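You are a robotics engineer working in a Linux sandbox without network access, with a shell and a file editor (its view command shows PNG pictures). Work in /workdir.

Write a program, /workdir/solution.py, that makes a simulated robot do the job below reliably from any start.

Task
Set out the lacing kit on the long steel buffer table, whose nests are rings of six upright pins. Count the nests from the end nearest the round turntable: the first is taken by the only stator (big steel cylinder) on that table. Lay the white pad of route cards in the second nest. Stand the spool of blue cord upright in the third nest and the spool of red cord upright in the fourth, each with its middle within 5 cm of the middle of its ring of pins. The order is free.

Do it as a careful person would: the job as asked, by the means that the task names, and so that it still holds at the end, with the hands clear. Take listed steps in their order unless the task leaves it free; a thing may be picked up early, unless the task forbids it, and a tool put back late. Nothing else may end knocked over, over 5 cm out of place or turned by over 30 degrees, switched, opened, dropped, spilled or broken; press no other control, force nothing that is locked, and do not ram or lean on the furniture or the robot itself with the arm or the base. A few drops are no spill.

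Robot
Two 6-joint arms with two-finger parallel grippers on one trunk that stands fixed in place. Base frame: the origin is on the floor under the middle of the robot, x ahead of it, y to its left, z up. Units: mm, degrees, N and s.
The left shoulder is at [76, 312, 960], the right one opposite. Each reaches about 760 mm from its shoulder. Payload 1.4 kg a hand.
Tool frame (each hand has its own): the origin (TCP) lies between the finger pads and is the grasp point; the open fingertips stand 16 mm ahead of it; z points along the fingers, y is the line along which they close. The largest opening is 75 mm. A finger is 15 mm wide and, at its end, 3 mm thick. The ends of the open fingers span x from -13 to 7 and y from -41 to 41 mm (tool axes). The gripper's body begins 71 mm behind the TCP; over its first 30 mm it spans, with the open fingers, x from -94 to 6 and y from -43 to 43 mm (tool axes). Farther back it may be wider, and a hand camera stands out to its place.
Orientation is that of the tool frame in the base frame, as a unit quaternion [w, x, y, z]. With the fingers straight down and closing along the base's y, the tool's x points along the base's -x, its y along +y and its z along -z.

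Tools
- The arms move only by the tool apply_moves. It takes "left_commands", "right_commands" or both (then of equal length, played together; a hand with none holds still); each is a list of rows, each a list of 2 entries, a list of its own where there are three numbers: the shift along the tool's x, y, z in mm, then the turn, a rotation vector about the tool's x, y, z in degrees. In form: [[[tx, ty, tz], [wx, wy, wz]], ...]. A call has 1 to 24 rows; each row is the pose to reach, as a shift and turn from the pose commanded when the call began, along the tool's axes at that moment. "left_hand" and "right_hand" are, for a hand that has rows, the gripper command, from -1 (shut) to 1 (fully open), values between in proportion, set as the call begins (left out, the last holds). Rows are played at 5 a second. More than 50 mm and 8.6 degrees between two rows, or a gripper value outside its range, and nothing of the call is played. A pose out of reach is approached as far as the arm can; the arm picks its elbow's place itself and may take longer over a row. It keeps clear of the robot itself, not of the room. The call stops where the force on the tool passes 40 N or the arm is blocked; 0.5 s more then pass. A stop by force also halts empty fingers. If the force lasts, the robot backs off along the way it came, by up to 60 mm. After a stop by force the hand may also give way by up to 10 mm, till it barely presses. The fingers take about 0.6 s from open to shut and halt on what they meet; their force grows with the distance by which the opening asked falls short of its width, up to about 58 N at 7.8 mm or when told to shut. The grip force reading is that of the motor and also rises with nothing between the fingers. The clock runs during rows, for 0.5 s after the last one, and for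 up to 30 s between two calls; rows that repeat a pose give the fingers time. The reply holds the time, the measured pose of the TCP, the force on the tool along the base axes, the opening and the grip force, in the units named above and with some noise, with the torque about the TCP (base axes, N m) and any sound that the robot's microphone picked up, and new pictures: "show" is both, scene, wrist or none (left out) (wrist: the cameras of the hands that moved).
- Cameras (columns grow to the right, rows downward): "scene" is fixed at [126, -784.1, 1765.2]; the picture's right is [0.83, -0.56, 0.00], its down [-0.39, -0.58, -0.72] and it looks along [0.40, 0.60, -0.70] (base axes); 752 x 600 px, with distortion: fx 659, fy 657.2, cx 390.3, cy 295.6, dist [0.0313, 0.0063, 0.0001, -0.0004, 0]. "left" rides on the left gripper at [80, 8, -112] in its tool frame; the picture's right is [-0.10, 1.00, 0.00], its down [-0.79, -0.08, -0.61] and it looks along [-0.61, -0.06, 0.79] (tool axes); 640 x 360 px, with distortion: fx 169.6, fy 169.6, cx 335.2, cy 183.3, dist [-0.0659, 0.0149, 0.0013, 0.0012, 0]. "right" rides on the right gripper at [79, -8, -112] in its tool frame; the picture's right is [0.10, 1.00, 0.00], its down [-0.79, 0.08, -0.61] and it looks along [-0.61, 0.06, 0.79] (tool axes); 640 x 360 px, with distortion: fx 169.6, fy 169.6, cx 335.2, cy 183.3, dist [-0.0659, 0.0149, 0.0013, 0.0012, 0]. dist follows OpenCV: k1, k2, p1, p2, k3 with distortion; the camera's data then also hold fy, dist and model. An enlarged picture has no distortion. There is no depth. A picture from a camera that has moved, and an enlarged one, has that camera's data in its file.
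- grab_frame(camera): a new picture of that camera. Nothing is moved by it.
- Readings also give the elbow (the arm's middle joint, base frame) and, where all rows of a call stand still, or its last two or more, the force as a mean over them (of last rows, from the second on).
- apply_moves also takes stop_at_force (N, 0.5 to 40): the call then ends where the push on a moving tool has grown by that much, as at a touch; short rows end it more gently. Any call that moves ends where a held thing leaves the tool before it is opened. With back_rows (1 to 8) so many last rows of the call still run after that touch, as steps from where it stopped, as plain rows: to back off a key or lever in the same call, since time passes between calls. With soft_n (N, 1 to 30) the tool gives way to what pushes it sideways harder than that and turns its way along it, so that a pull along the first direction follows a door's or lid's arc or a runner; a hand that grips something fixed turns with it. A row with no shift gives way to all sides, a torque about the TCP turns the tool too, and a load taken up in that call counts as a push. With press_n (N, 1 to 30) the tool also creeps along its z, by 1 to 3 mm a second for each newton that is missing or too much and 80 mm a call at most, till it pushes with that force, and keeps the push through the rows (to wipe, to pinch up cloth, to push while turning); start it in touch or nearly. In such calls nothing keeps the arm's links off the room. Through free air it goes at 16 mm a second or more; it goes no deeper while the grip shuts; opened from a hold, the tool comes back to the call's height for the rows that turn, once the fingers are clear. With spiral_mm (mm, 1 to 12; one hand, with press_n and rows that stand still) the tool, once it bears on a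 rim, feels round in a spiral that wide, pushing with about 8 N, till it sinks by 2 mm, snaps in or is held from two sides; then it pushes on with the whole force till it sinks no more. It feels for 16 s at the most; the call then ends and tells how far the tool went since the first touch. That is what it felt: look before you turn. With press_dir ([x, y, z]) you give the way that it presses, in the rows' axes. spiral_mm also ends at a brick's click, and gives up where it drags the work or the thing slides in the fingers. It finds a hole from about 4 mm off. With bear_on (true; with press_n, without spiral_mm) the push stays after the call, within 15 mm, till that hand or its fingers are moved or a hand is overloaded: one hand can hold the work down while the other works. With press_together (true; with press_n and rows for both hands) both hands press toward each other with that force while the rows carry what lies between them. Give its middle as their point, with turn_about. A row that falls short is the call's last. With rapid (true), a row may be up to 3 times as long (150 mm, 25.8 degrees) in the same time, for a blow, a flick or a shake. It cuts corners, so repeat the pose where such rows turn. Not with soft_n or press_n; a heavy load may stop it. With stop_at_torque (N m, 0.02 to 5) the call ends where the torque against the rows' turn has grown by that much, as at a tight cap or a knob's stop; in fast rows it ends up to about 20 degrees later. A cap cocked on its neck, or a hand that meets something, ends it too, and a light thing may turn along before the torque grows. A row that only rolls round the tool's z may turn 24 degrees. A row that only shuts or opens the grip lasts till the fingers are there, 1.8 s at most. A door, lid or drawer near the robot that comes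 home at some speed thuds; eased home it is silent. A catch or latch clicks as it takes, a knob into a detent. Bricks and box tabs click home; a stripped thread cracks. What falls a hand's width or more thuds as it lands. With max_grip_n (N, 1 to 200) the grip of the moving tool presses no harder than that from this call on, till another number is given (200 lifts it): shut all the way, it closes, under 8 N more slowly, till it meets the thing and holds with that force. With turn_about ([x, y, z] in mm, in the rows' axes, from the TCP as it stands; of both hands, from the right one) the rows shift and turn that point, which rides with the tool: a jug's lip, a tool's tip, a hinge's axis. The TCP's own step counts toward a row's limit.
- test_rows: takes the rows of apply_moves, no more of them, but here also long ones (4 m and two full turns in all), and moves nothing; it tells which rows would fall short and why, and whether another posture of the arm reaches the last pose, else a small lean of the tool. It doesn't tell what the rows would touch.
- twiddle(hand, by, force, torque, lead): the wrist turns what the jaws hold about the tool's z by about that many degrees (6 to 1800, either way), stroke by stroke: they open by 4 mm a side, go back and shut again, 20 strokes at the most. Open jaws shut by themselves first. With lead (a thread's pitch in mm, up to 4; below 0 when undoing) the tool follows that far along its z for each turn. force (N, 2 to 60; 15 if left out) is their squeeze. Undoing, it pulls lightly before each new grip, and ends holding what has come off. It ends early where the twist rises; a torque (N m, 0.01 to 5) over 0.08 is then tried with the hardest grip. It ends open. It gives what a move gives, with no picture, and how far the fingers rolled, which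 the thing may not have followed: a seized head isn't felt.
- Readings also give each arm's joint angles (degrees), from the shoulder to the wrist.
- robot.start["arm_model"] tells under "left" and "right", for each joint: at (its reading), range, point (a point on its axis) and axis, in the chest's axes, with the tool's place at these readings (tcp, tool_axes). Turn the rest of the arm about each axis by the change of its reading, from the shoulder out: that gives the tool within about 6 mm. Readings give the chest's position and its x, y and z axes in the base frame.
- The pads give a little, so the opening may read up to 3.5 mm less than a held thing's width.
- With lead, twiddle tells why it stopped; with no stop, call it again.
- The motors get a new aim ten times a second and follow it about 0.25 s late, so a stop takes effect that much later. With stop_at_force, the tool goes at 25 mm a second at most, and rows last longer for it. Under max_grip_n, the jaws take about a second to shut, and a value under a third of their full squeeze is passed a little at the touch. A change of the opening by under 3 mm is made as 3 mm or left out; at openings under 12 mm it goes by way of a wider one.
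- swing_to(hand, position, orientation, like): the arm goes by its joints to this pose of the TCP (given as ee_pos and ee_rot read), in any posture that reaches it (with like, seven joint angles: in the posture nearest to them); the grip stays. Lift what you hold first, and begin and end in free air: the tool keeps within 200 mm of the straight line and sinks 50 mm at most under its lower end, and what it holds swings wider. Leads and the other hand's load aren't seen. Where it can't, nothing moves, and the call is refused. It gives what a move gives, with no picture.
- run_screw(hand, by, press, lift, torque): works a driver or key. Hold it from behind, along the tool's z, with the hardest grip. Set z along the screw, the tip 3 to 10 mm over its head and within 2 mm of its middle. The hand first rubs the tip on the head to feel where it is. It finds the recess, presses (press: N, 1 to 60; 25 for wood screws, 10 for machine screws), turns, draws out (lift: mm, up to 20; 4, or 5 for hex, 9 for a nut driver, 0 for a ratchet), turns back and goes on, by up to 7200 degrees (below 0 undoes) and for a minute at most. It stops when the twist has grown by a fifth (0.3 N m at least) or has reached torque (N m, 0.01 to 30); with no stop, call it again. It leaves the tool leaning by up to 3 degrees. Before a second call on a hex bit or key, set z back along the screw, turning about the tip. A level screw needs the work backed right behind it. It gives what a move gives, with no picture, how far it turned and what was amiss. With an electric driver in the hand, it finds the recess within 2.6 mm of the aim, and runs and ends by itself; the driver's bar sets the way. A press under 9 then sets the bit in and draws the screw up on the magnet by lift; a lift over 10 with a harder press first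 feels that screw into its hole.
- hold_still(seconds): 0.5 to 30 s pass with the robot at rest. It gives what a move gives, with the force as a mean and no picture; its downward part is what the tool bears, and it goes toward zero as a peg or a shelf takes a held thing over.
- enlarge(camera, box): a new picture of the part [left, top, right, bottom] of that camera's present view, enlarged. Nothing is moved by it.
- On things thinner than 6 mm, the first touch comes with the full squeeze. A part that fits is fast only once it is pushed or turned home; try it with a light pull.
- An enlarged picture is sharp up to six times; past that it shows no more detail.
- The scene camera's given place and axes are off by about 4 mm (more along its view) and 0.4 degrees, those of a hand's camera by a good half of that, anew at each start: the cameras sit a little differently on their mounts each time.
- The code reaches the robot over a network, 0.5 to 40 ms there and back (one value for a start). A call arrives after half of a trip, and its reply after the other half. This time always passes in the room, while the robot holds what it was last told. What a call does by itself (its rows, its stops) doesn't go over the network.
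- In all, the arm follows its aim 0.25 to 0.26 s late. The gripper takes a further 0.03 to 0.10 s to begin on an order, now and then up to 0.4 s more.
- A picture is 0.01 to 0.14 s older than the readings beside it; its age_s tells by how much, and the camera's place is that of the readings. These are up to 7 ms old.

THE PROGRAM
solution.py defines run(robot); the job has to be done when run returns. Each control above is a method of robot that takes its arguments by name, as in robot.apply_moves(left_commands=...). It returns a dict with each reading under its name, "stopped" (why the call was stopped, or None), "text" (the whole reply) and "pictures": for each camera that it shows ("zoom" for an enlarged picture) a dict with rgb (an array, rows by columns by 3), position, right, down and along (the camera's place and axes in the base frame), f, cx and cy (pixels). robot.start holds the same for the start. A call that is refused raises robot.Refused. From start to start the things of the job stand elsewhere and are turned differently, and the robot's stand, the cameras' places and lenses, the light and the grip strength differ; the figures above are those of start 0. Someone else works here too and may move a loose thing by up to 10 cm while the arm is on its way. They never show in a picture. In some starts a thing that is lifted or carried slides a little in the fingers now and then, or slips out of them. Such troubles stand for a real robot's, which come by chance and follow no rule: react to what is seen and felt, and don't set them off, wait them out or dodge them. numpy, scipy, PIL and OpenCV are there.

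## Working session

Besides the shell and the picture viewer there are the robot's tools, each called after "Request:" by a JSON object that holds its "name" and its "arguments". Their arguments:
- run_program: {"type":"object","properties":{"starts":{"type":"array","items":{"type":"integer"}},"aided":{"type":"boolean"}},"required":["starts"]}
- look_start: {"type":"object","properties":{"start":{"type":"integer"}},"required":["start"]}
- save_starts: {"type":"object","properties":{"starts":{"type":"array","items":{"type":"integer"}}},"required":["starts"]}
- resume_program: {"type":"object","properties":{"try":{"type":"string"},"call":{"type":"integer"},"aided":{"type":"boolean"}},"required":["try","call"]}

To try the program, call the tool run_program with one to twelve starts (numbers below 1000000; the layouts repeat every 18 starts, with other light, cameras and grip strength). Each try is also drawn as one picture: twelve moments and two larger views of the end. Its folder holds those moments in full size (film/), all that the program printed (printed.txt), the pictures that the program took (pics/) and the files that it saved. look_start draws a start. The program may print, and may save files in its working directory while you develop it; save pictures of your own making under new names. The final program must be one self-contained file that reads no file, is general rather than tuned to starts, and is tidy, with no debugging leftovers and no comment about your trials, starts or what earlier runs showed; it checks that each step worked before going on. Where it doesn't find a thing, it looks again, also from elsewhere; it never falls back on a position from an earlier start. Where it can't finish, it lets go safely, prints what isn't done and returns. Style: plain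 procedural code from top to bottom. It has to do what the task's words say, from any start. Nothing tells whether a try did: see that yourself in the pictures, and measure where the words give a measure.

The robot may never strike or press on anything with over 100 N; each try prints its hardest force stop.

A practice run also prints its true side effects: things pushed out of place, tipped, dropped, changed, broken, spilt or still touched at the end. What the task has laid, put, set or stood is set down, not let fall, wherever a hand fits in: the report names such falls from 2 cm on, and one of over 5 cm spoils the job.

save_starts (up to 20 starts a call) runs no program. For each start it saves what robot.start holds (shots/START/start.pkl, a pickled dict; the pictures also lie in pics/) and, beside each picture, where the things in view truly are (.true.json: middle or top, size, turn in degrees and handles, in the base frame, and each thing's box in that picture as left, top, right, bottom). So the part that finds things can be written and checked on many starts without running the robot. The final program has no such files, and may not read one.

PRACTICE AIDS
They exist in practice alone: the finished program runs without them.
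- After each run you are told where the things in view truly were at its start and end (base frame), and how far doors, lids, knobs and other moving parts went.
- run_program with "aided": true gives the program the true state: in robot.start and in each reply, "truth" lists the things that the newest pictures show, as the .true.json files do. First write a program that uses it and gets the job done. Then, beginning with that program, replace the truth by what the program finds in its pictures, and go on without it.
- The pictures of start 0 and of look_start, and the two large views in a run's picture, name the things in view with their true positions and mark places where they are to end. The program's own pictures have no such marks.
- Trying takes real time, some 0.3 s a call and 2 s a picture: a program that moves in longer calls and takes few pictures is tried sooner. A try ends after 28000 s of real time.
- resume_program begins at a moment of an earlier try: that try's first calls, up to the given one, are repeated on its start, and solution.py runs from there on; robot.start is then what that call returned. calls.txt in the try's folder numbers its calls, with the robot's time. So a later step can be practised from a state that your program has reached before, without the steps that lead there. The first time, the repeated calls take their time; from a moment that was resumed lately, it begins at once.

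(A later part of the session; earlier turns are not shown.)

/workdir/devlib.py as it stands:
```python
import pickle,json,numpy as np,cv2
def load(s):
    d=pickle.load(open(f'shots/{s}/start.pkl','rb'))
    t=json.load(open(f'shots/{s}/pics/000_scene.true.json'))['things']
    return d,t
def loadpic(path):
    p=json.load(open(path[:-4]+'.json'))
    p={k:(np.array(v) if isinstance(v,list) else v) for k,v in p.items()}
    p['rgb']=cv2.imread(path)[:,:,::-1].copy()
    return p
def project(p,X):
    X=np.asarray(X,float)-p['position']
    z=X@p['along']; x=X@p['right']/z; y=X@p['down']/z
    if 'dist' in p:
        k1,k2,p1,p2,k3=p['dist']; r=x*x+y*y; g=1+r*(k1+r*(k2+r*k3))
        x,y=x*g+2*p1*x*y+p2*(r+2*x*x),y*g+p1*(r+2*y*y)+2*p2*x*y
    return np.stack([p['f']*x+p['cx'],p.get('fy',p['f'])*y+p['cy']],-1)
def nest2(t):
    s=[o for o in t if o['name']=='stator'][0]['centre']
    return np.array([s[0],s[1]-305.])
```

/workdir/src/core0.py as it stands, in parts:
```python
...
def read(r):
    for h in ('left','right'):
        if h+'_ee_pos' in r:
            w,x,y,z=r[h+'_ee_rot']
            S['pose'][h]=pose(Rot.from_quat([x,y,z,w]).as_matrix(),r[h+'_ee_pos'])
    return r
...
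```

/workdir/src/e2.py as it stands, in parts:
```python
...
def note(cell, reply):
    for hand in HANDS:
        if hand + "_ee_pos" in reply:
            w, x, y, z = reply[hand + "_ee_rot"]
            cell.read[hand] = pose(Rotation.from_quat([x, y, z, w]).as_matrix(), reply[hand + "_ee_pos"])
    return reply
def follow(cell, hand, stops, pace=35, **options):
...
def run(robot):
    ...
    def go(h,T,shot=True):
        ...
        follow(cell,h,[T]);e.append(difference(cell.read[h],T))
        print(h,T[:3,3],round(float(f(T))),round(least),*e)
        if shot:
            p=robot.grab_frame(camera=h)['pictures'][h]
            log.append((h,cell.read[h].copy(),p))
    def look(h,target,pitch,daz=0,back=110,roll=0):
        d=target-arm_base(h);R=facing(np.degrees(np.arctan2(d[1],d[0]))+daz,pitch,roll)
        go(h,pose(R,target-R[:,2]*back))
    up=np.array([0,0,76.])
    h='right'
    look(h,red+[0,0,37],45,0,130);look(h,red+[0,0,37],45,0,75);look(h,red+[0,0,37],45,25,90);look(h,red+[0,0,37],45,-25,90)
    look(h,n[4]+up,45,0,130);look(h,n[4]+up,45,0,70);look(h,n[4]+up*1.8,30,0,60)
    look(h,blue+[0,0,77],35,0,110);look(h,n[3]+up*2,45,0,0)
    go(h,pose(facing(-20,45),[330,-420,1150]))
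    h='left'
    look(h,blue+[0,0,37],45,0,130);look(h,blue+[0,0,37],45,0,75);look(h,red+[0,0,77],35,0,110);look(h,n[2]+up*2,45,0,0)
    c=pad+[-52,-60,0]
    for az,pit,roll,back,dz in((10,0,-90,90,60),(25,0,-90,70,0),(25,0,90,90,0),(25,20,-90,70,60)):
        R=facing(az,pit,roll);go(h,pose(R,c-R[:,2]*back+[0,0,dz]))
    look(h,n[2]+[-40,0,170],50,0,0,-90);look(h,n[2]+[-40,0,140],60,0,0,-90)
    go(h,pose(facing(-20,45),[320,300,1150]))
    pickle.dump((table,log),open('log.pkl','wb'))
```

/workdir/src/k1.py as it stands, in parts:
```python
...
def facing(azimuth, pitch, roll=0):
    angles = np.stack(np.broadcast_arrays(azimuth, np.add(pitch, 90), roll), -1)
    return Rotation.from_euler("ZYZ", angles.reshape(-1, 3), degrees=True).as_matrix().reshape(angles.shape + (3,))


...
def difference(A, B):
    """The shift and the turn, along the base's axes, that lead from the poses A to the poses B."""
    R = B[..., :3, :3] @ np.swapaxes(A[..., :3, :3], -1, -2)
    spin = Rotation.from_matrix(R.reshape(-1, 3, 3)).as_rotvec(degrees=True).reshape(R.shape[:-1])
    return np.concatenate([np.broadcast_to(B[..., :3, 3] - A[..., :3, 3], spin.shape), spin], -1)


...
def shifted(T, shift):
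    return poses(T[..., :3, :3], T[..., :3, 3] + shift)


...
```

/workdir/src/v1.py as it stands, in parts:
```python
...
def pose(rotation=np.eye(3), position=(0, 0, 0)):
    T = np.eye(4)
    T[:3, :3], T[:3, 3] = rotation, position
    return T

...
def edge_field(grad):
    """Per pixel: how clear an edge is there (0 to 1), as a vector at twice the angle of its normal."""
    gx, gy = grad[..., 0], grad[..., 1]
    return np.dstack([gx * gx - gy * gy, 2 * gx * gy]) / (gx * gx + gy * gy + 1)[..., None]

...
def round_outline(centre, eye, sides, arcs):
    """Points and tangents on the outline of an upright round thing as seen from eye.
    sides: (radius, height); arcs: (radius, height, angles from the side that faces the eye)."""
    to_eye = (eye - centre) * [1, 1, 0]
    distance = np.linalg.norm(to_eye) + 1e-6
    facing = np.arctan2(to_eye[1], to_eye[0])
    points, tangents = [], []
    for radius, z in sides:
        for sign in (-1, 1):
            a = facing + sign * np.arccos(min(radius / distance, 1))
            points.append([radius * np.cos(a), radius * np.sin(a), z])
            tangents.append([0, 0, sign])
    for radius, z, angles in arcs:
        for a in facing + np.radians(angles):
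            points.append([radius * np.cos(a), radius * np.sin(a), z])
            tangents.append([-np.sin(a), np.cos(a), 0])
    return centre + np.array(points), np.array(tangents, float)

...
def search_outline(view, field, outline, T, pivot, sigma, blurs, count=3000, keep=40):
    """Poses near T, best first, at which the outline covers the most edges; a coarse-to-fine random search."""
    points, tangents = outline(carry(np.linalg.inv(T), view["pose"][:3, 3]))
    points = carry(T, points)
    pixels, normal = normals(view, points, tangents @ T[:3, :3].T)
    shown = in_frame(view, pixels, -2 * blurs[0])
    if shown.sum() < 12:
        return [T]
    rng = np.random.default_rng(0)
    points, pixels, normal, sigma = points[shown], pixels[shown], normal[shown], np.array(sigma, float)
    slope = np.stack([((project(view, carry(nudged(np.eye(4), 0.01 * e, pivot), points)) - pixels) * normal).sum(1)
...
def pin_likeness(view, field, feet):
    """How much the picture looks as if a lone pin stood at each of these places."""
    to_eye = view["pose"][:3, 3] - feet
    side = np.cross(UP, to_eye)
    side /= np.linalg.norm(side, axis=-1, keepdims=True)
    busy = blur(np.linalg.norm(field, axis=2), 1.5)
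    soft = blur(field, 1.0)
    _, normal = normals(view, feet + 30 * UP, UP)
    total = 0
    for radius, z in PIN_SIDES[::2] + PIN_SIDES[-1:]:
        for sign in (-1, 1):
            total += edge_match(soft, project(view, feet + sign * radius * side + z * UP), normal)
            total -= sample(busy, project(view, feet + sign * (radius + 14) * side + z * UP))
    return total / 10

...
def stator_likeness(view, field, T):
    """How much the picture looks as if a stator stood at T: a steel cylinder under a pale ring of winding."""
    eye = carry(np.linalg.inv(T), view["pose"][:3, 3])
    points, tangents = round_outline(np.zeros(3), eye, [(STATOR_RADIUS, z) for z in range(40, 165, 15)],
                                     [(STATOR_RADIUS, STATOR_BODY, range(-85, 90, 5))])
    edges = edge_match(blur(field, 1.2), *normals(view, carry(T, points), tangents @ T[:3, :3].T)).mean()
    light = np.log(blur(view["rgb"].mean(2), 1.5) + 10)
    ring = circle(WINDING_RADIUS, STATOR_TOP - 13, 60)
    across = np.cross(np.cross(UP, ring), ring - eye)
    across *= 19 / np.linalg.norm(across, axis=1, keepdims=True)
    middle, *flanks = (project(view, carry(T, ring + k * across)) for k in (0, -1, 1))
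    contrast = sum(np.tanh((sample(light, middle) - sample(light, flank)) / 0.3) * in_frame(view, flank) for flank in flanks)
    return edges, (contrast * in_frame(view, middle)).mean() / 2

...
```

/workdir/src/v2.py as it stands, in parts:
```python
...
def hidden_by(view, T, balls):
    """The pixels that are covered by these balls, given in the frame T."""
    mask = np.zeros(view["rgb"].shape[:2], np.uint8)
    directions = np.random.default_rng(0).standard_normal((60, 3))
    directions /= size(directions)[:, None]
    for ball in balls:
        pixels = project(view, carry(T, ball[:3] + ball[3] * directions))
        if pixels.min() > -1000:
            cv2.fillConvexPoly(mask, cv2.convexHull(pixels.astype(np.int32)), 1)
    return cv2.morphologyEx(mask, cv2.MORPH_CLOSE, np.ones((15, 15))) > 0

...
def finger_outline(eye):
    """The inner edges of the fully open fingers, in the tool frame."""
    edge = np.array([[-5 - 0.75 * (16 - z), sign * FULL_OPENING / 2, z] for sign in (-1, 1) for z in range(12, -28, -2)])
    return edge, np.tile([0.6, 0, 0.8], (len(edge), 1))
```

View /workdir/pics/m.png

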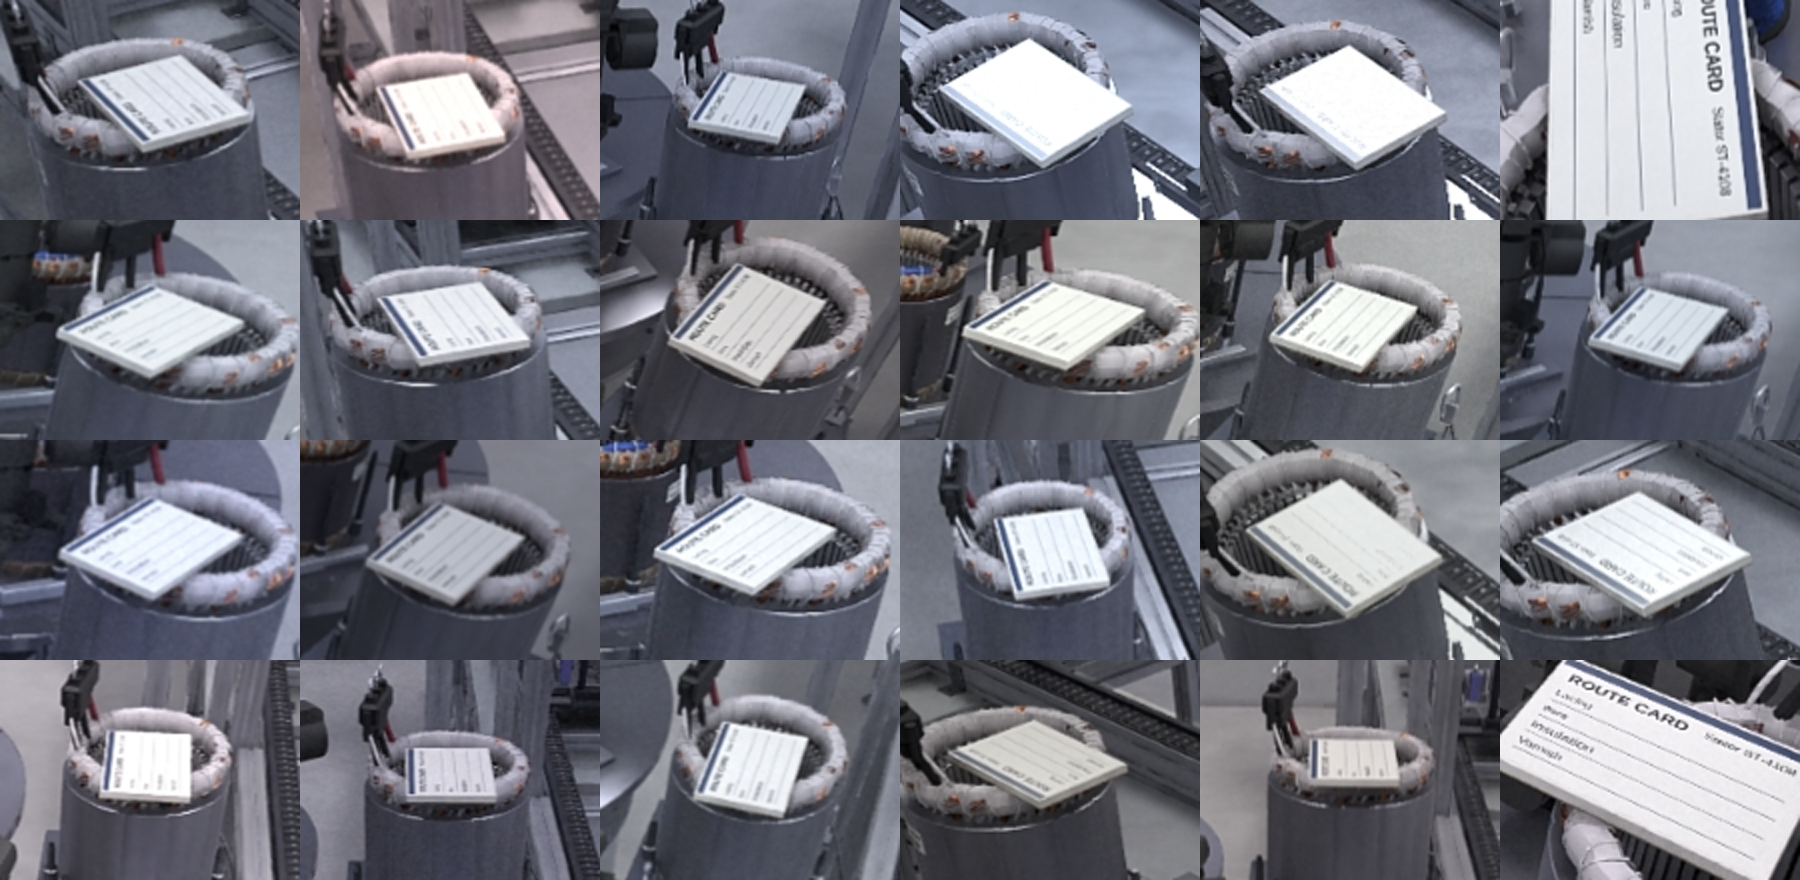

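```bash
cd /workdir; python3 - <<'E'
s=open('src/e2.py').read()
s=s[:s.index("    up=np.array")]
s+='''    h='right'
    R=facing(15,45);A=pose(R,[480,-190,1140])
    go(h,A,False)
    def e(T): 
        d=difference(T,cell.read[h]);return np.r_[d[:3]@facing(15,0)[:,[2,1,0]]*[1,1,-1],d[3:]@R]
    for pace in (35,10):
      for d in ([0,0,50],[0,0,-50],[-50,0,0],[50,0,0],[0,60,0],[0,-60,0],[-35,-10,35],[35,10,-35]):
        T=shifted(cell.read[h],np.array(d,float));follow(cell,h,[T],pace);o=[e(T)[:3]]
        for t in (0.5,1.5):
            note(cell,robot.hold_still(seconds=t));o.append(e(T)[:3])
        for k in range(3):
            follow(cell,h,[T]);o.append(e(T)[:3])
        print(pace,d,*o)
'''
open('src/e3.py','w').write(s)
E
cat src/v1.py src/k1.py src/e3.py > solution.py
```

```text
(no output)
```

Request:
{"name": "run_program", "arguments": {"starts": [2], "aided": true}}

```text
start 2: the program ran to its end; ended at 111 s after 98 calls; force stops 0; side effects: none; picture: runs/007_start2/film.png
truly, at the start (base frame, mm): lacing cord spool middle [534.0, -169.0, 1039.0], turned 105.0 degrees; buffer table fourth nest top [532.0, -500.0, 1000.0], turned 90.0 degrees; lacing cord spool middle [568.0, 101.0, 1039.0], turned -127.0 degrees; buffer table third nest top [532.0, -195.0, 1000.0], turned 90.0 degrees; pad of route cards middle [530.0, 350.0, 1210.0], turned 90.0 degrees; buffer table second nest top [532.0, 110.0, 1000.0], turned 90.0 degrees; stator middle [532.0, 415.0, 1152.0], turned 78.0 degrees; lacing cord spool middle [532.0, -709.0, 1039.0], turned 90.0 degrees
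truly, at the end (base frame, mm): lacing cord spool middle [534.0, -169.0, 1039.0], turned 105.0 degrees; buffer table fourth nest top [532.0, -500.0, 1000.0], turned 90.0 degrees; lacing cord spool middle [568.0, 101.0, 1039.0], turned -127.0 degrees; buffer table third nest top [532.0, -195.0, 1000.0], turned 90.0 degrees; pad of route cards middle [530.0, 350.0, 1210.0], turned 90.0 degrees; buffer table second nest top [532.0, 110.0, 1000.0], turned 90.0 degrees; stator middle [532.0, 415.0, 1152.0], turned 78.0 degrees
right [ 480. -190. 1140.] 54 14 [ 2.   2.1 -2.4 -0.2  0.5 -0.1] [ 0.4 -0.1  0.1  0.   0.1 -0. ]
35 [0, 0, 50] [2.3 0.  0.1] [2.3 0.1 0.2] [2.3 0.1 0.3] [ 1.8  0.6 -0.8] [-1.   0.2 -0.8] [ 0.   0.1 -1.6]
35 [0, 0, -50] [ 2.7  0.  -1.9] [ 2.4  0.3 -2.3] [ 2.3  0.3 -2.4] [ 1.6  0.3 -0.9] [ 0.8 -0.  -1.5] [-0.9 -0.5  2. ]
35 [-50, 0, 0] [-3.  -0.4  2.1] [-3.  -0.4  1.8] [-3.1 -0.3  1.7] [-2.3 -0.3  1.9] [-0.2  0.3  3.3] [ 0.7  0.3 -3.3]
35 [50, 0, 0] [1.5 0.  2.4] [1.9 0.  1.7] [ 2.  -0.   1.8] [ 1.8 -0.3  1.8] [ 0.4  1.1 -2.9] [-0.8  0.4 -3.5]
35 [0, 60, 0] [-1.9 -1.4  4.2] [-1.9 -1.   4.3] [-1.9 -1.   4.4] [-0.9 -0.7  1.8] [-0.1 -0.2  0. ] [-0.  -0.1 -0.3]
35 [0, -60, 0] [ 1.   0.9 -7.5] [ 0.9  0.5 -7.8] [ 0.8  0.5 -7.9] [ 0.4  0.9 -1.7] [0.3 0.8 0.7] [ 0.2 -1.   0.9]
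35 [-35, -10, 35] [ 0.8 -0.  -0.4] [ 0.9 -0.  -0.4] [ 0.9 -0.  -0.3] [ 0.   0.1 -0.3] [-0.2 -0.3  0.1] [-0.1 -0.1  0.1]
35 [35, 10, -35] [-4.3  0.2 11.4] [-4.4  0.1 11.4] [-4.4  0.1 11.2] [-0.2 -0.3 -1.5] [ 2.1 -0.  -2.4] [ 1.7  0.1 -2.8]
10 [0, 0, 50] [-0.8  0.7  4.2] [-0.8  0.7  4.3] [-0.8  0.7  4.3] [ 2.1 -0.4 -8.7] [ 0.1 -0.7  0.9] [0.  0.4 0.8]
10 [0, 0, -50] [-1.4 -0.6  0. ] [-1.4 -0.6 -0.1] [-1.5 -0.5 -0.2] [-1.5  0.2 -0.3] [-1.2  0.   0. ] [ 0.4 -0.2  3.6]
10 [-50, 0, 0] [ 2.8 -1.  -1.7] [ 2.9 -0.9 -1.8] [ 2.9 -0.9 -1.8] [ 1.5  0.  -0. ] [0.2 1.  0.6] [-1.1 -0.1 -0.4]
10 [50, 0, 0] [-1.7  0.7  3.5] [-1.7  0.7  3.6] [-1.6  0.6  3.7] [-0.7 -0.1  1.2] [-0.1 -0.1 -0.8] [-0.1  0.1 -0.6]
10 [0, 60, 0] [ 0.2 -1.  -0.1] [ 0.2 -0.9 -0.1] [ 0.2 -0.8 -0. ] [-0.  -0.5  1. ] [-0.1 -0.5  1. ] [ 0.2  0.8 -0.8]
10 [0, -60, 0] [ 2.3  1.3 -5.8] [ 2.3  1.2 -5.9] [ 2.3  1.2 -5.9] [-1.  -0.3 -0.3] [-1.4 -0.2  4.7] [-0.1 -0.2  1.6]
10 [-35, -10, 35] [ 5.1  0.3 -7.8] [ 5.   0.2 -7.5] [ 5.   0.2 -7.3] [0.1 0.5 0.1] [-0.8 -0.5  1.5] [-1.1 -0.3  1.3]
10 [35, 10, -35] [-5.4 -0.3  7.3] [-5.5 -0.2  7.3] [-5.4 -0.1  7.2] [ 1.3 -0.1 -6.4] [ 2.4 -0.3 -3.2] [ 2.3  0.3 -1.1]
```

```bash
cd /workdir; cat > src/a_base.py <<'E'
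"""Sets out the lacing kit on the buffer table: red spool to nest 4, blue spool to nest 3, pad to nest 2.

The table is found by its rings of pins. The same pins tell, in each picture of a hand camera, where that
hand truly is. Poses are 4 x 4 matrices; lengths are in mm and angles in degrees.
"""
from functools import partial
from types import SimpleNamespace

import cv2
import numpy as np
from scipy.spatial.transform import Rotation

UP = np.array([0.0, 0.0, 1.0])

# The table's frame has its origin on the top, in the middle of nest 1; the other nests follow along -y.
TABLE_Z, TABLE_HALF, NEST_PITCH = 1000.0, 134.0, 305.0
RING = np.array([[116.7, 21.1], [79.3, -87.6], [-30.5, -114.1], [-93.2, -72.7], [-118.4, 4.3], [-59.3, 102.7],
                 [50.1, 107.9]])
PIN_HEIGHT = 60.0
PIN_SIDES = [(10.2, 4), (10.2, 9), (10.2, 14), (5.7, 28), (5.7, 35), (5.7, 42), (5.5, 49), (4.4, 56)]
PIN_ARCS = [(10.2, 0, [-40, 0, 40]), (10.2, 17, [-40, 0, 40]), (10.2, 18, [-125, 125]), (3.6, 60, [0, 150, 210])]
STATOR_RADIUS, STATOR_BODY, STATOR_TOP, WINDING_RADIUS = 107.5, 167.0, 205.0, 89.0

# A spool's frame has its origin in the middle of its foot, the pad's in its very middle with x along its length.
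SPOOL_RADIUS, SPOOL_HEIGHT, CORD_RADIUS, FLANGE = 35.0, 78.0, 30.0, 4.0
PAD_HALF = np.array([74.0, 52.5, 4.75])
NEST_OF = {"red": 4, "blue": 3, "pad": 2}

SIDE = {"left": 1, "right": -1}
WRIST = np.array([-44.4, 0.0, -166.2])
UPPER_ARM, FOREARM, FOREARM_SET, WRIST_LINK = 264.0, 252.3, 13.76, 74.0
JOINT_LOW = np.array([-140, -88, FOREARM_SET + 10, -88, -88, -118])
JOINT_HIGH = np.array([140, 118, 175, 88, 88, 118])
FULL_OPENING = 75.0


# ---------------------------------------------------------------- Geometry

def dot(a, b):
    return (a * b).sum(-1, keepdims=True)


def size(vectors):
    return np.linalg.norm(vectors, axis=-1)


def unit(vectors):
    return vectors / (size(vectors)[..., None] + 1e-9)


def grid(*ranges):
    return np.stack(np.meshgrid(*ranges, indexing="ij"), -1).reshape(-1, len(ranges)).astype(float)


def pose(rotation=np.eye(3), position=(0, 0, 0)):
    T = np.zeros(np.broadcast_shapes(np.shape(rotation)[:-2], np.shape(position)[:-1]) + (4, 4))
    T[..., :3, :3], T[..., :3, 3], T[..., 3, 3] = rotation, position, 1
    return T


def turn(degrees):
    degrees = np.array(degrees, float)
    return Rotation.from_rotvec(degrees.reshape(-1, 3), degrees=True).as_matrix().reshape(degrees.shape + (3,))


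def facing(azimuth, pitch, roll=0):
    """A tool that points along the azimuth, pitched down from level; with no roll its camera is underneath."""
    angles = np.stack(np.broadcast_arrays(azimuth, np.add(pitch, 90), roll), -1)
    return Rotation.from_euler("ZYZ", angles.reshape(-1, 3), degrees=True).as_matrix().reshape(angles.shape + (3,))


def azimuth_of(vectors):
    return np.degrees(np.arctan2(vectors[..., 1], vectors[..., 0]))


def tilt_of(T):
    return np.degrees(np.arccos(np.clip(T[..., 2, 2], -1, 1)))


def carry(T, points):
    """Points given in the frame T, in the frame that T is given in. Many frames give one set of points each."""
    points = np.asarray(points, float) @ np.swapaxes(T[..., :3, :3], -1, -2)
    return points + (T[..., None, :3, 3] if points.ndim == T.ndim else T[..., :3, 3])


def local(T, points):
    return carry(np.linalg.inv(T), points)


def difference(A, B):
    """The shift and the turn, along the base's axes, that lead from the poses A to the poses B."""
    R = B[..., :3, :3] @ np.swapaxes(A[..., :3, :3], -1, -2)
    spin = Rotation.from_matrix(R.reshape(-1, 3, 3)).as_rotvec(degrees=True).reshape(R.shape[:-1])
    return np.concatenate([B[..., :3, 3] - A[..., :3, 3], spin], -1)


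def moved(T, step):
    return pose(turn(step[..., 3:]) @ T[..., :3, :3], T[..., :3, 3] + step[..., :3])


def shifted(T, shift):
    return pose(T[..., :3, :3], T[..., :3, 3] + shift)


def nudged(T, step, pivot):
    """T turned by step[3:] about the pivot, then shifted by step[:3]."""
    R = turn(step[3:])
    return pose(R, pivot - R @ pivot + step[:3]) @ T


def between(A, B, count):
    shares = np.arange(1, count + 1)[:, None] / count
    return moved(A[..., None, :, :], difference(A, B)[..., None, :] * shares)


def circle(radius, z, count):
    a = np.arange(count) * 2 * np.pi / count
    return np.column_stack([radius * np.cos(a), radius * np.sin(a), np.full(count, z)])


def nest(number):
    return np.array([0, NEST_PITCH * (1 - number), 0])


def pins(nests):
    return np.array([nest(number) + [x, y, 0] for number in nests for x, y in RING])


# ---------------------------------------------------------------- Pictures and outlines

def camera_pose(picture):
    return pose(np.column_stack([picture["right"], picture["down"], picture["along"]]), picture["position"])


def as_view(picture, camera):
    return SimpleNamespace(rgb=np.asarray(picture["rgb"], np.float32), pose=camera, eye=camera[:3, 3],
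                           focal=np.array([picture["f"], picture.get("fy", picture["f"])]),
                           centre=np.array([picture["cx"], picture["cy"]]), dist=picture.get("dist", np.zeros(5)))


def project(view, points):
    ray = (points - view.eye) @ view.pose[:3, :3]
    depth = np.maximum(ray[..., 2], 1e-3)
    x, y = np.clip(ray[..., 0] / depth, -9, 9), np.clip(ray[..., 1] / depth, -9, 9)
    k1, k2, p1, p2, k3 = view.dist
    r = x * x + y * y
    gain = 1 + r * (k1 + r * (k2 + r * k3))
    pixels = np.stack([x * gain + 2 * p1 * x * y + p2 * (r + 2 * x * x),
                       y * gain + 2 * p2 * x * y + p1 * (r + 2 * y * y)], -1) * view.focal + view.centre
    pixels[(ray[..., 2] < 10) | (r > 5)] = -1000
    return pixels


def in_frame(view, pixels, margin=2):
    return np.all((pixels > margin) & (pixels < np.array(view.rgb.shape[1::-1]) - 1 - margin), -1)


def sample(image, pixels):
    flat = np.asarray(pixels, np.float32).reshape(-1, 2)
    padded = np.vstack([flat, np.zeros((-len(flat) % 1024, 2), np.float32)]).reshape(-1, 1024, 2)
    values = cv2.remap(image, padded, None, cv2.INTER_LINEAR).reshape(-1, *image.shape[2:])
    return values[:len(flat)].reshape(pixels.shape[:-1] + image.shape[2:])


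def blur(image, sigma):
    return cv2.GaussianBlur(image, (0, 0), sigma)


def lightness(view):
    return np.log(blur(view.rgb.mean(2), 1.5) + 10)


def gradient(image):
    sharp = blur(image, 0.8) - blur(image, 3.2)
    return np.dstack([cv2.Sobel(sharp, cv2.CV_32F, 1, 0), cv2.Sobel(sharp, cv2.CV_32F, 0, 1)]) / 8


def grey_gradient(view):
    return gradient(np.log(view.rgb.mean(2) + 40)) / 0.02


def edge_field(grad):
    """Per pixel: how clear an edge is there (0 to 1), as a vector at twice the angle of its normal."""
    gx, gy = grad[..., 0], grad[..., 1]
    return np.dstack([gx * gx - gy * gy, 2 * gx * gy]) / (gx * gx + gy * gy + 1)[..., None]


def normals(view, points, tangents):
    pixels = project(view, points)
    along = unit(project(view, points + tangents) - pixels)
    return pixels, np.stack([along[..., 1], -along[..., 0]], -1)


def edge_match(field, pixels, normal):
    value = sample(field, pixels)
    nx, ny = normal[..., 0], normal[..., 1]
    return value[..., 0] * (nx * nx - ny * ny) + value[..., 1] * 2 * nx * ny


def joined(parts):
    return np.vstack([points for points, _ in parts]), np.vstack([tangents for _, tangents in parts])


def round_outline(centre, eye, sides, arcs):
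    """Points and tangents on the outline of an upright round thing as seen from eye.
    sides: (radius, height); arcs: (radius, height, angles from the side that faces the eye)."""
    to_eye = (eye - centre)[:2]
    front = np.arctan2(to_eye[1], to_eye[0])
    points, tangents = [], []
    for radius, z in sides:
        for sign in (-1, 1):
            a = front + sign * np.arccos(radius / max(size(to_eye), radius))
            points.append([radius * np.cos(a), radius * np.sin(a), z])
            tangents.append([0, 0, sign])
    for radius, z, angles in arcs:
        for a in front + np.radians(angles):
            points.append([radius * np.cos(a), radius * np.sin(a), z])
            tangents.append([-np.sin(a), np.cos(a), 0])
    return centre + np.array(points), np.array(tangents, float)


def search_outline(view, field, outline, T, pivot, sigma, blurs, count=3000, keep=40):
    """Poses near T, best first, at which the outline covers the most edges; a coarse-to-fine random search.
    sigma is how far each of the six freedoms (shift, and turn about the pivot) is expected to be off."""
    points, tangents = outline(local(T, view.eye))
    points = carry(T, points)
    pixels, normal = normals(view, points, tangents @ T[:3, :3].T)
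    shown = in_frame(view, pixels, -2 * blurs[0])
    if shown.sum() < 12:
        return [T]
    rng = np.random.default_rng(0)
    points, pixels, normal, sigma = points[shown], pixels[shown], normal[shown], np.array(sigma, float)
    slope = np.hstack([dot(project(view, carry(nudged(np.eye(4), 0.01 * step, pivot), points)) - pixels, normal)
                       for step in np.diag(sigma)]).clip(-1, 1) / 0.01
    steps, spread = np.zeros((1, 6)), np.eye(6)
    for width in blurs:
        steps = steps[np.arange(count) % len(steps)]
        steps[keep:] += rng.standard_normal((count - keep, 6)) @ spread.T
        some = rng.permutation(len(points))[:250]
        tried = carry(pose(turn(steps[:, 3:] * sigma[3:]), pivot + steps[:, :3] * sigma[:3]), (points[some] - pivot)[None])
        score = edge_match(blur(field, width), project(view, tried), normal[some]).mean(1) - 0.002 * size(steps) ** 2
        metric = slope.T @ slope / len(slope) / width ** 2 + np.eye(6)
        kept = []
        for i in np.argsort(-score)[:10 * keep]:
            apart = steps[kept] - steps[i]
            if len(kept) < keep and np.all(dot(apart @ metric, apart) > 0.7):
                kept.append(i)
        steps, spread = steps[kept], 0.5 * np.linalg.cholesky(np.linalg.inv(metric))
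    return [nudged(T, step * sigma, pivot) for step in steps]


def outline_misses(view, points, target, normal, T):
    return dot(project(view, carry(T, points)) - target, normal)[:, 0]


def fit_outline(view, grad, outline, T, pivot, sigma, reaches, signed=False):
    """The pose near T at which the outline lies on the picture's edges, which are sought within each of the
    reaches (pixels) in turn; and for each point of the outline how well an edge bears it out (0 to 1)."""
    step, sigma, start = np.zeros(6), np.array(sigma, float), T
    for reach in reaches:
        points, tangents = outline(local(T, view.eye))
        pixels, normal = normals(view, carry(T, points), tangents @ T[:3, :3].T)
        offsets = np.linspace(-1.5, 1.5, 49) * (reach + 1)
        values = sample(grad, pixels[:, None] + offsets[:, None] * normal[:, None])
        across = dot(values, normal[:, None])[..., 0]
        across = np.maximum(across, 0) if signed else np.abs(across)
        peak = (across >= np.roll(across, 1, 1)) & (across > np.roll(across, -1, 1))
        clear = peak * (across ** 2 / (size(values) ** 2 + 1)) ** 2
        best = (clear * across ** 0.3 * np.exp(-0.5 * (offsets / reach) ** 2))[:, 1:-1].argmax(1) + 1
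        weight = clear[np.arange(len(best)), best] * in_frame(view, pixels)
        misses = partial(outline_misses, view, points, pixels + offsets[best, None] * normal, normal)
        for _ in range(3):
            miss = misses(nudged(start, step, pivot))
            slope = np.column_stack([misses(nudged(start, step + 0.01 * e, pivot)) - miss for e in np.eye(6)]) / 0.01
            w = weight * (np.abs(slope).max(1) < 500) / (1 + (2 * miss / reach) ** 2) / (2 * reach) ** 2
            step = step - np.linalg.solve(slope.T @ (slope * w[:, None]) + np.diag(sigma ** -2),
                                          slope.T @ (w * miss) + step / sigma ** 2)
        T = nudged(start, step, pivot)
    return T, weight * np.exp(-0.5 * (misses(T) / reaches[-1]) ** 2)


def hidden_by(view, T, balls):
    """The pixels that are covered by these balls, given in the frame T."""
    mask = np.zeros(view.rgb.shape[:2], np.uint8)
    directions = unit(np.random.default_rng(0).standard_normal((60, 3)))
    for ball in balls:
        pixels = project(view, carry(T, ball[:3] + ball[3] * directions))
        if pixels.min() > -1000:
            cv2.fillConvexPoly(mask, cv2.convexHull(pixels.astype(np.int32)), 1)
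    return cv2.morphologyEx(mask, cv2.MORPH_CLOSE, np.ones((15, 15))) > 0


# ---------------------------------------------------------------- Finding the table

def pins_outline(feet, eye):
    return joined([round_outline(foot, eye, PIN_SIDES, PIN_ARCS) for foot in feet])


def table_outline(eye):
    """The pins near the eye that the stator doesn't hide, the stator, and the table's front edge."""
    feet = pins(range(1, 6))
    sight = (feet - eye)[:, :2]
    nearest = eye[:2] + sight * np.clip(-dot(sight, eye[:2]) / dot(sight, sight), 0, 1)
    feet = feet[(size(nearest) > STATOR_RADIUS + 3) & (size(feet - eye) < 480)]
    stator = round_outline(np.zeros(3), eye, [(STATOR_RADIUS, z) for z in range(65, 165, 8)],
                           [(STATOR_RADIUS, STATOR_BODY, range(-60, 61, 6))])
    edge = grid([-TABLE_HALF], eye[1] + np.arange(-300, 301, 12), [0])
    return joined([round_outline(foot, eye, PIN_SIDES, PIN_ARCS) for foot in feet]
                  + [stator, (edge, np.tile([0, 1, 0], (len(edge), 1)))])


def pin_likeness(view, field, feet):
    """How much the picture looks as if a lone pin stood at each of these places."""
    side = unit(np.cross(UP, view.eye - feet))
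    busy, soft = blur(size(field), 1.5), blur(field, 1.0)
    _, normal = normals(view, feet + 30 * UP, UP)
    total = 0
    for radius, z in PIN_SIDES[::2] + PIN_SIDES[-1:]:
        for sign in (-1, 1):
            total += edge_match(soft, project(view, feet + sign * radius * side + z * UP), normal)
            total -= sample(busy, project(view, feet + sign * (radius + 14) * side + z * UP))
    return np.maximum(total / 10, 0).astype(np.float32)


def stator_likeness(view, field, T):
    """How much the picture looks as if a stator stood at T: a steel cylinder under a pale ring of winding."""
    eye = local(T, view.eye)
    points, tangents = round_outline(np.zeros(3), eye, [(STATOR_RADIUS, z) for z in range(40, 165, 15)],
                                     [(STATOR_RADIUS, STATOR_BODY, range(-85, 90, 5))])
    edges = edge_match(blur(field, 1.2), *normals(view, carry(T, points), tangents @ T[:3, :3].T)).mean()
    light, ring = lightness(view), circle(WINDING_RADIUS, STATOR_TOP - 13, 60)
    across = 19 * unit(np.cross(np.cross(UP, ring), ring - eye))
    middle, *flanks = (project(view, carry(T, ring + k * across)) for k in (0, -1, 1))
    contrast = sum(np.tanh((sample(light, middle) - sample(light, flank)) / 0.3) * in_frame(view, flank)
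                   for flank in flanks)
    return edges + (contrast * in_frame(view, middle)).mean() / 2


def find_table(view):
    """The table's frame in a view of the scene, or None. The row of pin rings is found first, then the
    ring that holds the stator."""
    grad = grey_gradient(view)
    field = edge_field(grad)
    step, xs, ys = 3.0, np.arange(100, 1050, 3.0), np.arange(-1300, 1100, 3.0)
    likeness = pin_likeness(view, field, grid(xs, ys, [TABLE_Z])).reshape(len(xs), len(ys))
    likeness = blur(cv2.dilate(likeness, np.ones((2, 2))), 0.8).T.copy()
    origins = grid(np.arange(330, 800, step), np.arange(0, NEST_PITCH, step), [TABLE_Z])
    guesses = []
    for yaw in np.arange(-20, 20.1, 0.5):
        spots = origins[:, None] + pins(range(5)) @ turn(yaw * UP).T
        score = sample(likeness, (spots[..., :2] - [xs[0], ys[0]]) / step).sum(1)
        guesses.append((score.max(), pose(turn(yaw * UP), origins[score.argmax()])))
    T = max(guesses, key=lambda guess: guess[0])[1]

    feet, sigma = pins(range(-2, 7)), [8, 8, 8, 0.4, 0.4, 0.6]
    seen = sample(likeness, (carry(T, feet)[:, :2] - [xs[0], ys[0]]) / step).reshape(-1, len(RING))
    clearest = pins(np.argsort(-np.median(seen, 1))[:3] - 2)
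    outline, pivot = partial(pins_outline, clearest), carry(T, clearest).mean(0)
    T = search_outline(view, field, outline, T, pivot, sigma, [2, 1.5, 1, 0.7, 0.7], 1500, 20)[0]
    T, _ = fit_outline(view, grad, outline, T, pivot, sigma, [1.5, 1, 0.7])

    _, support = fit_outline(view, grad, partial(pins_outline, feet), T, pivot, np.full(6, 1e-3), [0.7])
    shown = in_frame(view, project(view, carry(T, feet + 30 * UP)), 12)
    per_pin = support.reshape(len(feet), -1).mean(1)
    evidence = ((per_pin - 0.6 * np.percentile(per_pin[shown], 85)) * shown).reshape(-1, len(RING)).sum(1)
    firsts = [T @ pose(position=nest(number)) for number in range(-2, 4)]
    T = firsts[np.argmax([stator_likeness(view, field, first) + 0.3 * evidence[i + 1:].sum()
                          for i, first in enumerate(firsts)])]
    T, support = fit_outline(view, grad, partial(pins_outline, pins(range(2, 6))), T, carry(T, nest(3)), sigma,
                             [1.5, 1, 0.7])
    return T if support.sum() > 100 else None


# ---------------------------------------------------------------- Finding the spools and the pad

def colour_strength(view, colour):
    rgb = blur(view.rgb, 0.7)
    own, other = (rgb[..., 0], rgb[..., 2]) if colour == "red" else (rgb[..., 2], rgb[..., 0])
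    return (own - np.maximum(rgb[..., 1], other)) / (own + 15)


def cord_outline(eye):
    """The outline of the cord on a spool, between its flanges."""
    slope = (eye[2] - (SPOOL_HEIGHT - FLANGE)) / size(eye[:2])
    top = max(SPOOL_HEIGHT - FLANGE - 3 - 18 * max(slope, 0), 10)
    rim = SPOOL_RADIUS - 0.3 if slope > -0.1 else CORD_RADIUS - 1
    low = round_outline(np.zeros(3), eye, [(CORD_RADIUS, z) for z in np.linspace(9, top, 24)],
                        [(CORD_RADIUS - 1, 5.5, range(-66, 67, 6))])
    points, tangents = round_outline(np.zeros(3), eye, [], [(rim, SPOOL_HEIGHT - FLANGE, range(-45, 46, 5))])
    return joined([low, (points, -tangents)])


def cord_cover(view, colour, T):
    """How well the coloured patch in the picture is that of a spool at each of the poses T (up to 1)."""
    strength = np.clip((colour_strength(view, colour) - 0.2) / 0.2, 0, 1)
    eye = local(T, view.eye)
    top = np.clip(72 - 8 * (eye[:, 2:] - SPOOL_HEIGHT) / size(eye[:, None, :2]), 15, 72)
    inside = grid([CORD_RADIUS], [-50, -20, 20, 50], [0.1, 0.5, 0.9])
    around = np.vstack([grid([40], [-90, 90], [15, 45]), grid([25], [-40, 0, 40], [SPOOL_HEIGHT]),
                        grid([34], [-40, 0, 40], [2])])
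    cover = 0
    for sign, spots, z in ((1, inside, 6 + inside[:, 2] * (top - 6)), (-1, around, around[:, 2])):
        a = np.radians(azimuth_of(eye)[:, None] + spots[:, 1])
        points = np.stack(np.broadcast_arrays(spots[:, 0] * np.cos(a), spots[:, 0] * np.sin(a), z), -1)
        cover += sign * sample(strength, project(view, carry(T, points))).mean(1)
    return cover


def fit_spool(view, colour, T, sigma, reaches):
    grad = gradient(np.clip(colour_strength(view, colour), 0, 0.5)) / 0.015
    T, support = fit_outline(view, grad, cord_outline, T, carry(T, SPOOL_HEIGHT * UP), sigma, reaches, signed=True)
    return T, support.mean()


def find_spool(view, table, colour):
    """The pose of the spool of this colour where it is seen standing on the table, or None."""
    places = table @ pose(position=grid(np.arange(-135, 136, 3), np.arange(-1300, 0, 3), [0]))
    cover = cord_cover(view, colour, places)
    T, support = fit_spool(view, colour, places[cover.argmax()], [10, 10, 0.01, 0.01, 0.01, 0.01], [3, 2, 1.5, 1])
    return T if cover.max() > 0.55 and support > 0.3 else None


def pad_rim(count):
    """Points round the pad's edge, and the outward direction at each."""
    points, outward = [], []
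    for out in np.array([[1, 0, 0], [0, 1, 0], [-1, 0, 0], [0, -1, 0]]):
        points += [(out + share * np.cross(UP, out)) * PAD_HALF for share in np.linspace(-0.88, 0.88, count)]
        outward += [out] * count
    return np.array(points), np.array(outward, float)


def pad_outline(eye, count=20):
    rim, outward = pad_rim(count)
    eye = eye[..., None, :]
    return rim - np.sign(dot(eye - rim, outward) * eye[..., 2:]) * PAD_HALF * UP, np.cross(UP, outward)


def pad_likeness(view, field, T):
    """How much the picture looks as if the pad lay at each of the poses T: pale, plain and with sharp edges."""
    points, tangents = pad_outline(local(T, view.eye), 5)
    rim, outward = pad_rim(5)
    light = lightness(view)
    pixels, normal = normals(view, carry(T, points), tangents @ np.swapaxes(T[:, :3, :3], 1, 2))
    inside = sample(light, project(view, carry(T, (0.7 * rim + PAD_HALF * UP)[None])))
    outside = sample(light, project(view, carry(T, points + 10 * outward)))
    likeness = edge_match(blur(field, 2), pixels, normal) + 0.3 * np.tanh((inside - outside) / 0.2)
    return (likeness * in_frame(view, pixels)).mean(1) - 0.5 * inside.std(1)


def find_pad(view, table, xs, ys, z):
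    """The pad's pose where it is seen lying flat at this height with its middle among these places, or None."""
    grad = grey_gradient(view)
    field = edge_field(grad)
    places = grid(xs, ys, [z + PAD_HALF[2]])
    tries = []
    for yaw in range(0, 180, 6):
        T = table @ pose(turn(yaw * UP), places)
        likeness = pad_likeness(view, field, T)
        tries.append((likeness.max(), T[likeness.argmax()]))
    fits = [fit_outline(view, grad, pad_outline, T, T[:3, 3], [8, 8, 1.5, 0.5, 0.5, 5], [4, 3, 2, 1.5, 1])
            for _, T in sorted(tries, key=lambda entry: -entry[0])[:4]]
    T, support = max(fits, key=lambda fit: fit[1].mean())
    return T, support, pad_likeness(view, field, T[None])[0]


def finger_outline(eye):
    """The inner edges of the fully open fingers, in the tool frame."""
    edges = np.array([[0.75 * z - 17, sign * FULL_OPENING / 2, z] for sign in (-1, 1) for z in range(12, -28, -2)])
    return edges, np.tile([0.6, 0, 0.8], (len(edges), 1))
E
cat > t2.py <<'E'
exec(open('src/a_base.py').read())
import devlib as D,time,sys
np.set_printoptions(suppress=True,precision=1,linewidth=170)
for s in range(int(sys.argv[1]),int(sys.argv[2])):
    d,t=D.load(s);p=d['pictures']['scene'];v=as_view(p,camera_pose(p));c=D.nest2(t)
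    t0=time.time();T=find_table(v)
    if T is None: print(s,'no table');continue
    sp=sorted([np.array(o['centre']) for o in t if 'spool' in o['name'] and o['centre'][1]>-600],key=lambda c:c[1])
    txt=''
    for col,X in zip(('red','blue'),sp):
        S=find_spool(v,T,col)
        txt+=f" {col} {None if S is None else (local(T,S[:3,3])[:2]-(X[:2]-c-[0,305])).round(1)}"
    t1=time.time()
    P,su,li=find_pad(v,T,np.arange(-110,111,6),np.arange(-110,111,6),STATOR_TOP);L=np.linalg.inv(T)@P
    t2=time.time()
    Q,sq,lq=find_pad(v,T,np.arange(-90,91,6),np.arange(-900,-150,6),0)
    print(s,(carry(T,nest(2))-[*c,1000]).round(),txt,'pad',L[:3,3]-[-2,-65,210],round(azimuth_of(L[:3,0])),su.reshape(4,-1).mean(1).round(2)*10,f'{su.mean():.2f} {li:.2f} | none {sq.mean():.2f} {lq:.2f}',f'{t1-t0:.1f} {t2-t1:.1f} {time.time()-t2:.1f}')
E
export OMP_NUM_THREADS=1; (python3 t2.py 0 18 > o1.txt &  python3 t2.py 36 54 > o2.txt; wait); cat o1.txt o2.txt
```

```text
0 [12. -3.  7.]  red [-0.4 -1.1] blue [1.8 1.8] pad [ 9.1  0.8 -0.9] 90 [8.7 9.  8.9 4.4] 0.77 0.79 | none 0.27 0.24 2.7 0.8 1.5
1 [ 1. -6.  4.]  red [-1.1  2.2] blue [0.6 0.2] pad [15.4  0.5 -0.6] 89 [4.3 4.5 7.8 2.1] 0.47 0.42 | none 0.36 0.19 2.7 0.9 1.3
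2 [-9.  2. -2.]  red [-0.6 -1.8] blue [-0.2  1.6] pad [ 7.2 -0.2 -0.5] 90 [8.9 8.8 8.6 2.2] 0.71 0.77 | none 0.29 0.26 1.8 0.6 1.3
3 [-4. 11. 10.]  red [-0.4 -0.9] blue [0.9 1.7] pad [ 0.5  0.7 -0.4] 90 [8.3 6.6 7.9 7.2] 0.75 0.77 | none 0.30 0.25 2.4 0.7 1.2
4 [-5.  4.  2.]  red [0.2 0. ] blue [ 0.9 -1.6] pad [-0.9  1.1 -0.4] 90 [8.8 5.6 9.3 8.8] 0.81 0.74 | none 0.34 0.27 2.3 0.7 1.2
5 [ 8. -2. 11.]  red [0.5 0.5] blue [0.4 1.8] pad [ 0.1  3.8 -0.9] 89 [7.5 4.7 9.2 8.7] 0.75 0.70 | none 0.33 0.28 2.2 0.6 0.9
6 [-5.  6. 12.]  red [-0.9 -0.4] blue [0.6 1.5] pad [-0.7 -0.7 -0.3] 89 [7.9 5.4 7.5 7.7] 0.71 0.78 | none 0.37 0.37 2.0 0.7 1.2
7 [-1. -2.  5.]  red [-0.8 -0.2] blue [0.9 0.8] pad [ 1.   1.8 -1. ] 90 [9.1 7.2 8.8 8. ] 0.83 0.82 | none 0.40 0.42 2.3 0.7 1.2
8 [4. 0. 3.]  red [-0.3 -0.1] blue [0.9 1.3] pad [-1.  -0.  -0.2] 90 [8.4 5.3 7.6 8.3] 0.74 0.81 | none 0.33 0.36 2.3 0.7 1.2
9 [-6.  6.  2.]  red [-0.1  0.4] blue [-0.8 -0.2] pad [ 1.   0.8 -0.1] 90 [9.2 8.1 8.8 8. ] 0.85 0.94 | none 0.28 0.31 1.8 0.6 1.2
10 [ -0. -11.   2.]  red [-0.3  1.6] blue None pad [-0.4 -3.2 -0.9] 90 [8.4 8.9 5.2 9. ] 0.79 0.88 | none 0.59 0.57 2.3 0.8 1.3
11 [ 2. -1. -0.]  red [0.1 1.9] blue [0.  0.3] pad [ 0.7 -2.7 -0.7] 90 [8.  8.8 6.5 6.8] 0.75 0.82 | none 0.47 0.47 2.5 0.8 1.4
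12 [-0.  1. -0.]  red [-0.3  0.6] blue [ 2.5 -3.4] pad [ 1.8  0.6 -0.3] 90 [9.2 8.2 8.9 6.3] 0.81 0.78 | none 0.32 0.25 2.3 0.7 1.0
13 [9. 4. 8.]  red [-0.4 -0.9] blue [0.9 1.1] pad [ 0.3 -0.9 -0.2] 90 [8.6 7.4 8.1 6.8] 0.77 0.76 | none 0.33 0.37 2.1 0.7 1.2
14 [ 0. -3.  9.]  red [-0.1 -1.1] blue [1.2 2. ] pad [ 7.5 -0.3 -0.6] 90 [8.4 8.7 9.  5.1] 0.78 0.78 | none 0.30 0.29 2.5 0.9 1.4
15 [-12.   6.   0.]  red [ 0.6 -1.8] blue [0.8 4.3] pad [ 1.1  2.4 -0.1] 90 [9.3 7.  8.  8.3] 0.82 0.81 | none 0.29 0.24 2.5 0.9 1.4
16 [-7. -2.  6.]  red [ 1.2 -0.5] blue [-0.4  3.1] pad [-0.6  2.3 -0.2] 90 [8.3 6.7 9.  9.2] 0.83 0.76 | none 0.23 0.31 2.1 0.6 1.1
17 [ 5. -4. 11.]  red [-0.4 -0.7] blue [1.2 2. ] pad [ 9.8  0.8 -0.7] 90 [8.5 8.7 7.8 3.9] 0.72 0.78 | none 0.23 0.27 2.5 0.8 1.4
36 [-3.  3.  6.]  red [-0.1 -0.7] blue [0.1 2.7] pad [ 3.3 -3.7 -0.4] 92 [8.5 6.7 8.7 6.1] 0.75 0.70 | none 0.34 0.32 2.6 0.8 1.5
37 [ 8.  1. 10.]  red [-0.8 -0.4] blue [-2.9 -4. ] pad [ 1.   1.1 -1.2] 90 [8.7 7.  8.9 7.3] 0.80 0.81 | none 0.31 0.32 2.7 0.9 1.2
38 [-0. -1. -4.]  red [0.4 0.7] blue [-0.3 -4.2] pad [ 2.3  1.5 -1.1] 88 [7.8 8.3 9.6 5.7] 0.78 0.72 | none 0.32 0.29 1.9 0.7 1.2
39 [7. 8. 3.]  red [0.3 1. ] blue [-0.3 -0.3] pad [ 1.1  0.7 -0.6] 90 [7.3 8.5 7.4 6.8] 0.75 0.79 | none 0.28 0.30 2.4 0.8 1.3
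40 [ 2. -2.  2.]  red [ 0.1 -0.3] blue [ 0.  -1.6] pad [-0.3  3.5 -0.3] 90 [8.3 7.4 8.9 7.4] 0.80 0.80 | none 0.38 0.30 2.3 0.7 1.2
41 [ 9.  5. 14.]  red [0.6 0.1] blue [0.5 1.2] pad [ 0.  -0.7 -0.3] 90 [7.8 6.2 8.5 7.4] 0.75 0.77 | none 0.23 0.40 2.1 0.7 0.8
42 [-13.   0.  13.]  red [-3.4 -2. ] blue [0.6 1.6] pad [-0.3  1.  -1.2] 90 [8.6 6.3 8.8 8.8] 0.81 0.81 | none 0.34 0.46 1.9 0.7 1.2
43 [-2.  9.  4.]  red [0.5 0.1] blue [0.5 0.1] pad [ 0.6  2.4 -0.9] 89 [8.8 7.2 9.2 6.1] 0.78 0.78 | none 0.33 0.28 2.3 0.7 1.2
44 [2. 3. 7.]  red [0.2 0.8] blue [0.4 3.7] pad [ 1.   4.3 -0.9] 89 [8.2 5.5 9.2 7.9] 0.77 0.71 | none 0.28 0.31 2.3 0.7 1.2
45 [-1.  1. 14.]  red [ 0.1 -0.1] blue [0.2 1.2] pad [13.6 -0.5 -0.5] 90 [8.5 8.8 8.1 1.9] 0.68 0.73 | none 0.35 0.25 1.9 0.6 1.1
46 [1. 1. 8.]  red [0.7 1.2] blue [-0.4 -0.5] pad [ 0.5  0.2 -0.9] 90 [8.7 7.8 9.1 8.6] 0.85 0.93 | none 0.29 0.28 2.4 0.8 1.3
47 [ 2. -2.  9.]  red [-0.1 -1. ] blue [0.1 1.9] pad [ 7.8  0.6 -1.1] 90 [8.3 6.9 8.2 4.7] 0.70 0.70 | none 0.28 0.26 2.4 0.8 1.3
48 [-6.  2.  6.]  red [-0.5  0.6] blue [0.1 0.7] pad [-0.9 -0.  -0.5] 90 [9.  5.7 9.3 8. ] 0.80 0.78 | none 0.31 0.23 2.3 0.7 1.0
49 [ 8. -2.  6.]  red [-0.1  0.4] blue [ 0.3 -0. ] pad [ 0.7  0.4 -0.4] 90 [9.4 7.8 7.9 8.4] 0.84 0.89 | none 0.23 0.29 2.0 0.8 1.3
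50 [ 1. -3. -2.]  red [-0.5 -0.3] blue [0.6 1.1] pad [13.2 -1.4 -0.4] 90 [8.  8.5 7.6 5.2] 0.73 0.76 | none 0.31 0.27 2.7 0.9 1.4
51 [4. 7. 0.]  red None blue [0.5 2.3] pad [ 2.6  0.1 -0.8] 90 [8.4 7.9 8.8 5.7] 0.77 0.76 | none 0.37 0.35 2.6 0.9 1.4
52 [-1. -2. 13.]  red [ 0.6 -1.4] blue [-0.5 -2.2] pad [ 1.8  4.5 -0.9] 90 [8.3 7.1 9.2 7.4] 0.80 0.78 | none 0.28 0.33 2.2 0.6 1.1
53 [-4. -9.  5.]  red [0.1 1.4] blue [-0.4 -0.4] pad [ 0.8 -4.3 -0.9] 90 [8.3 8.1 4.2 7.5] 0.70 0.84 | none 0.26 0.21 2.3 0.8 1.4
```

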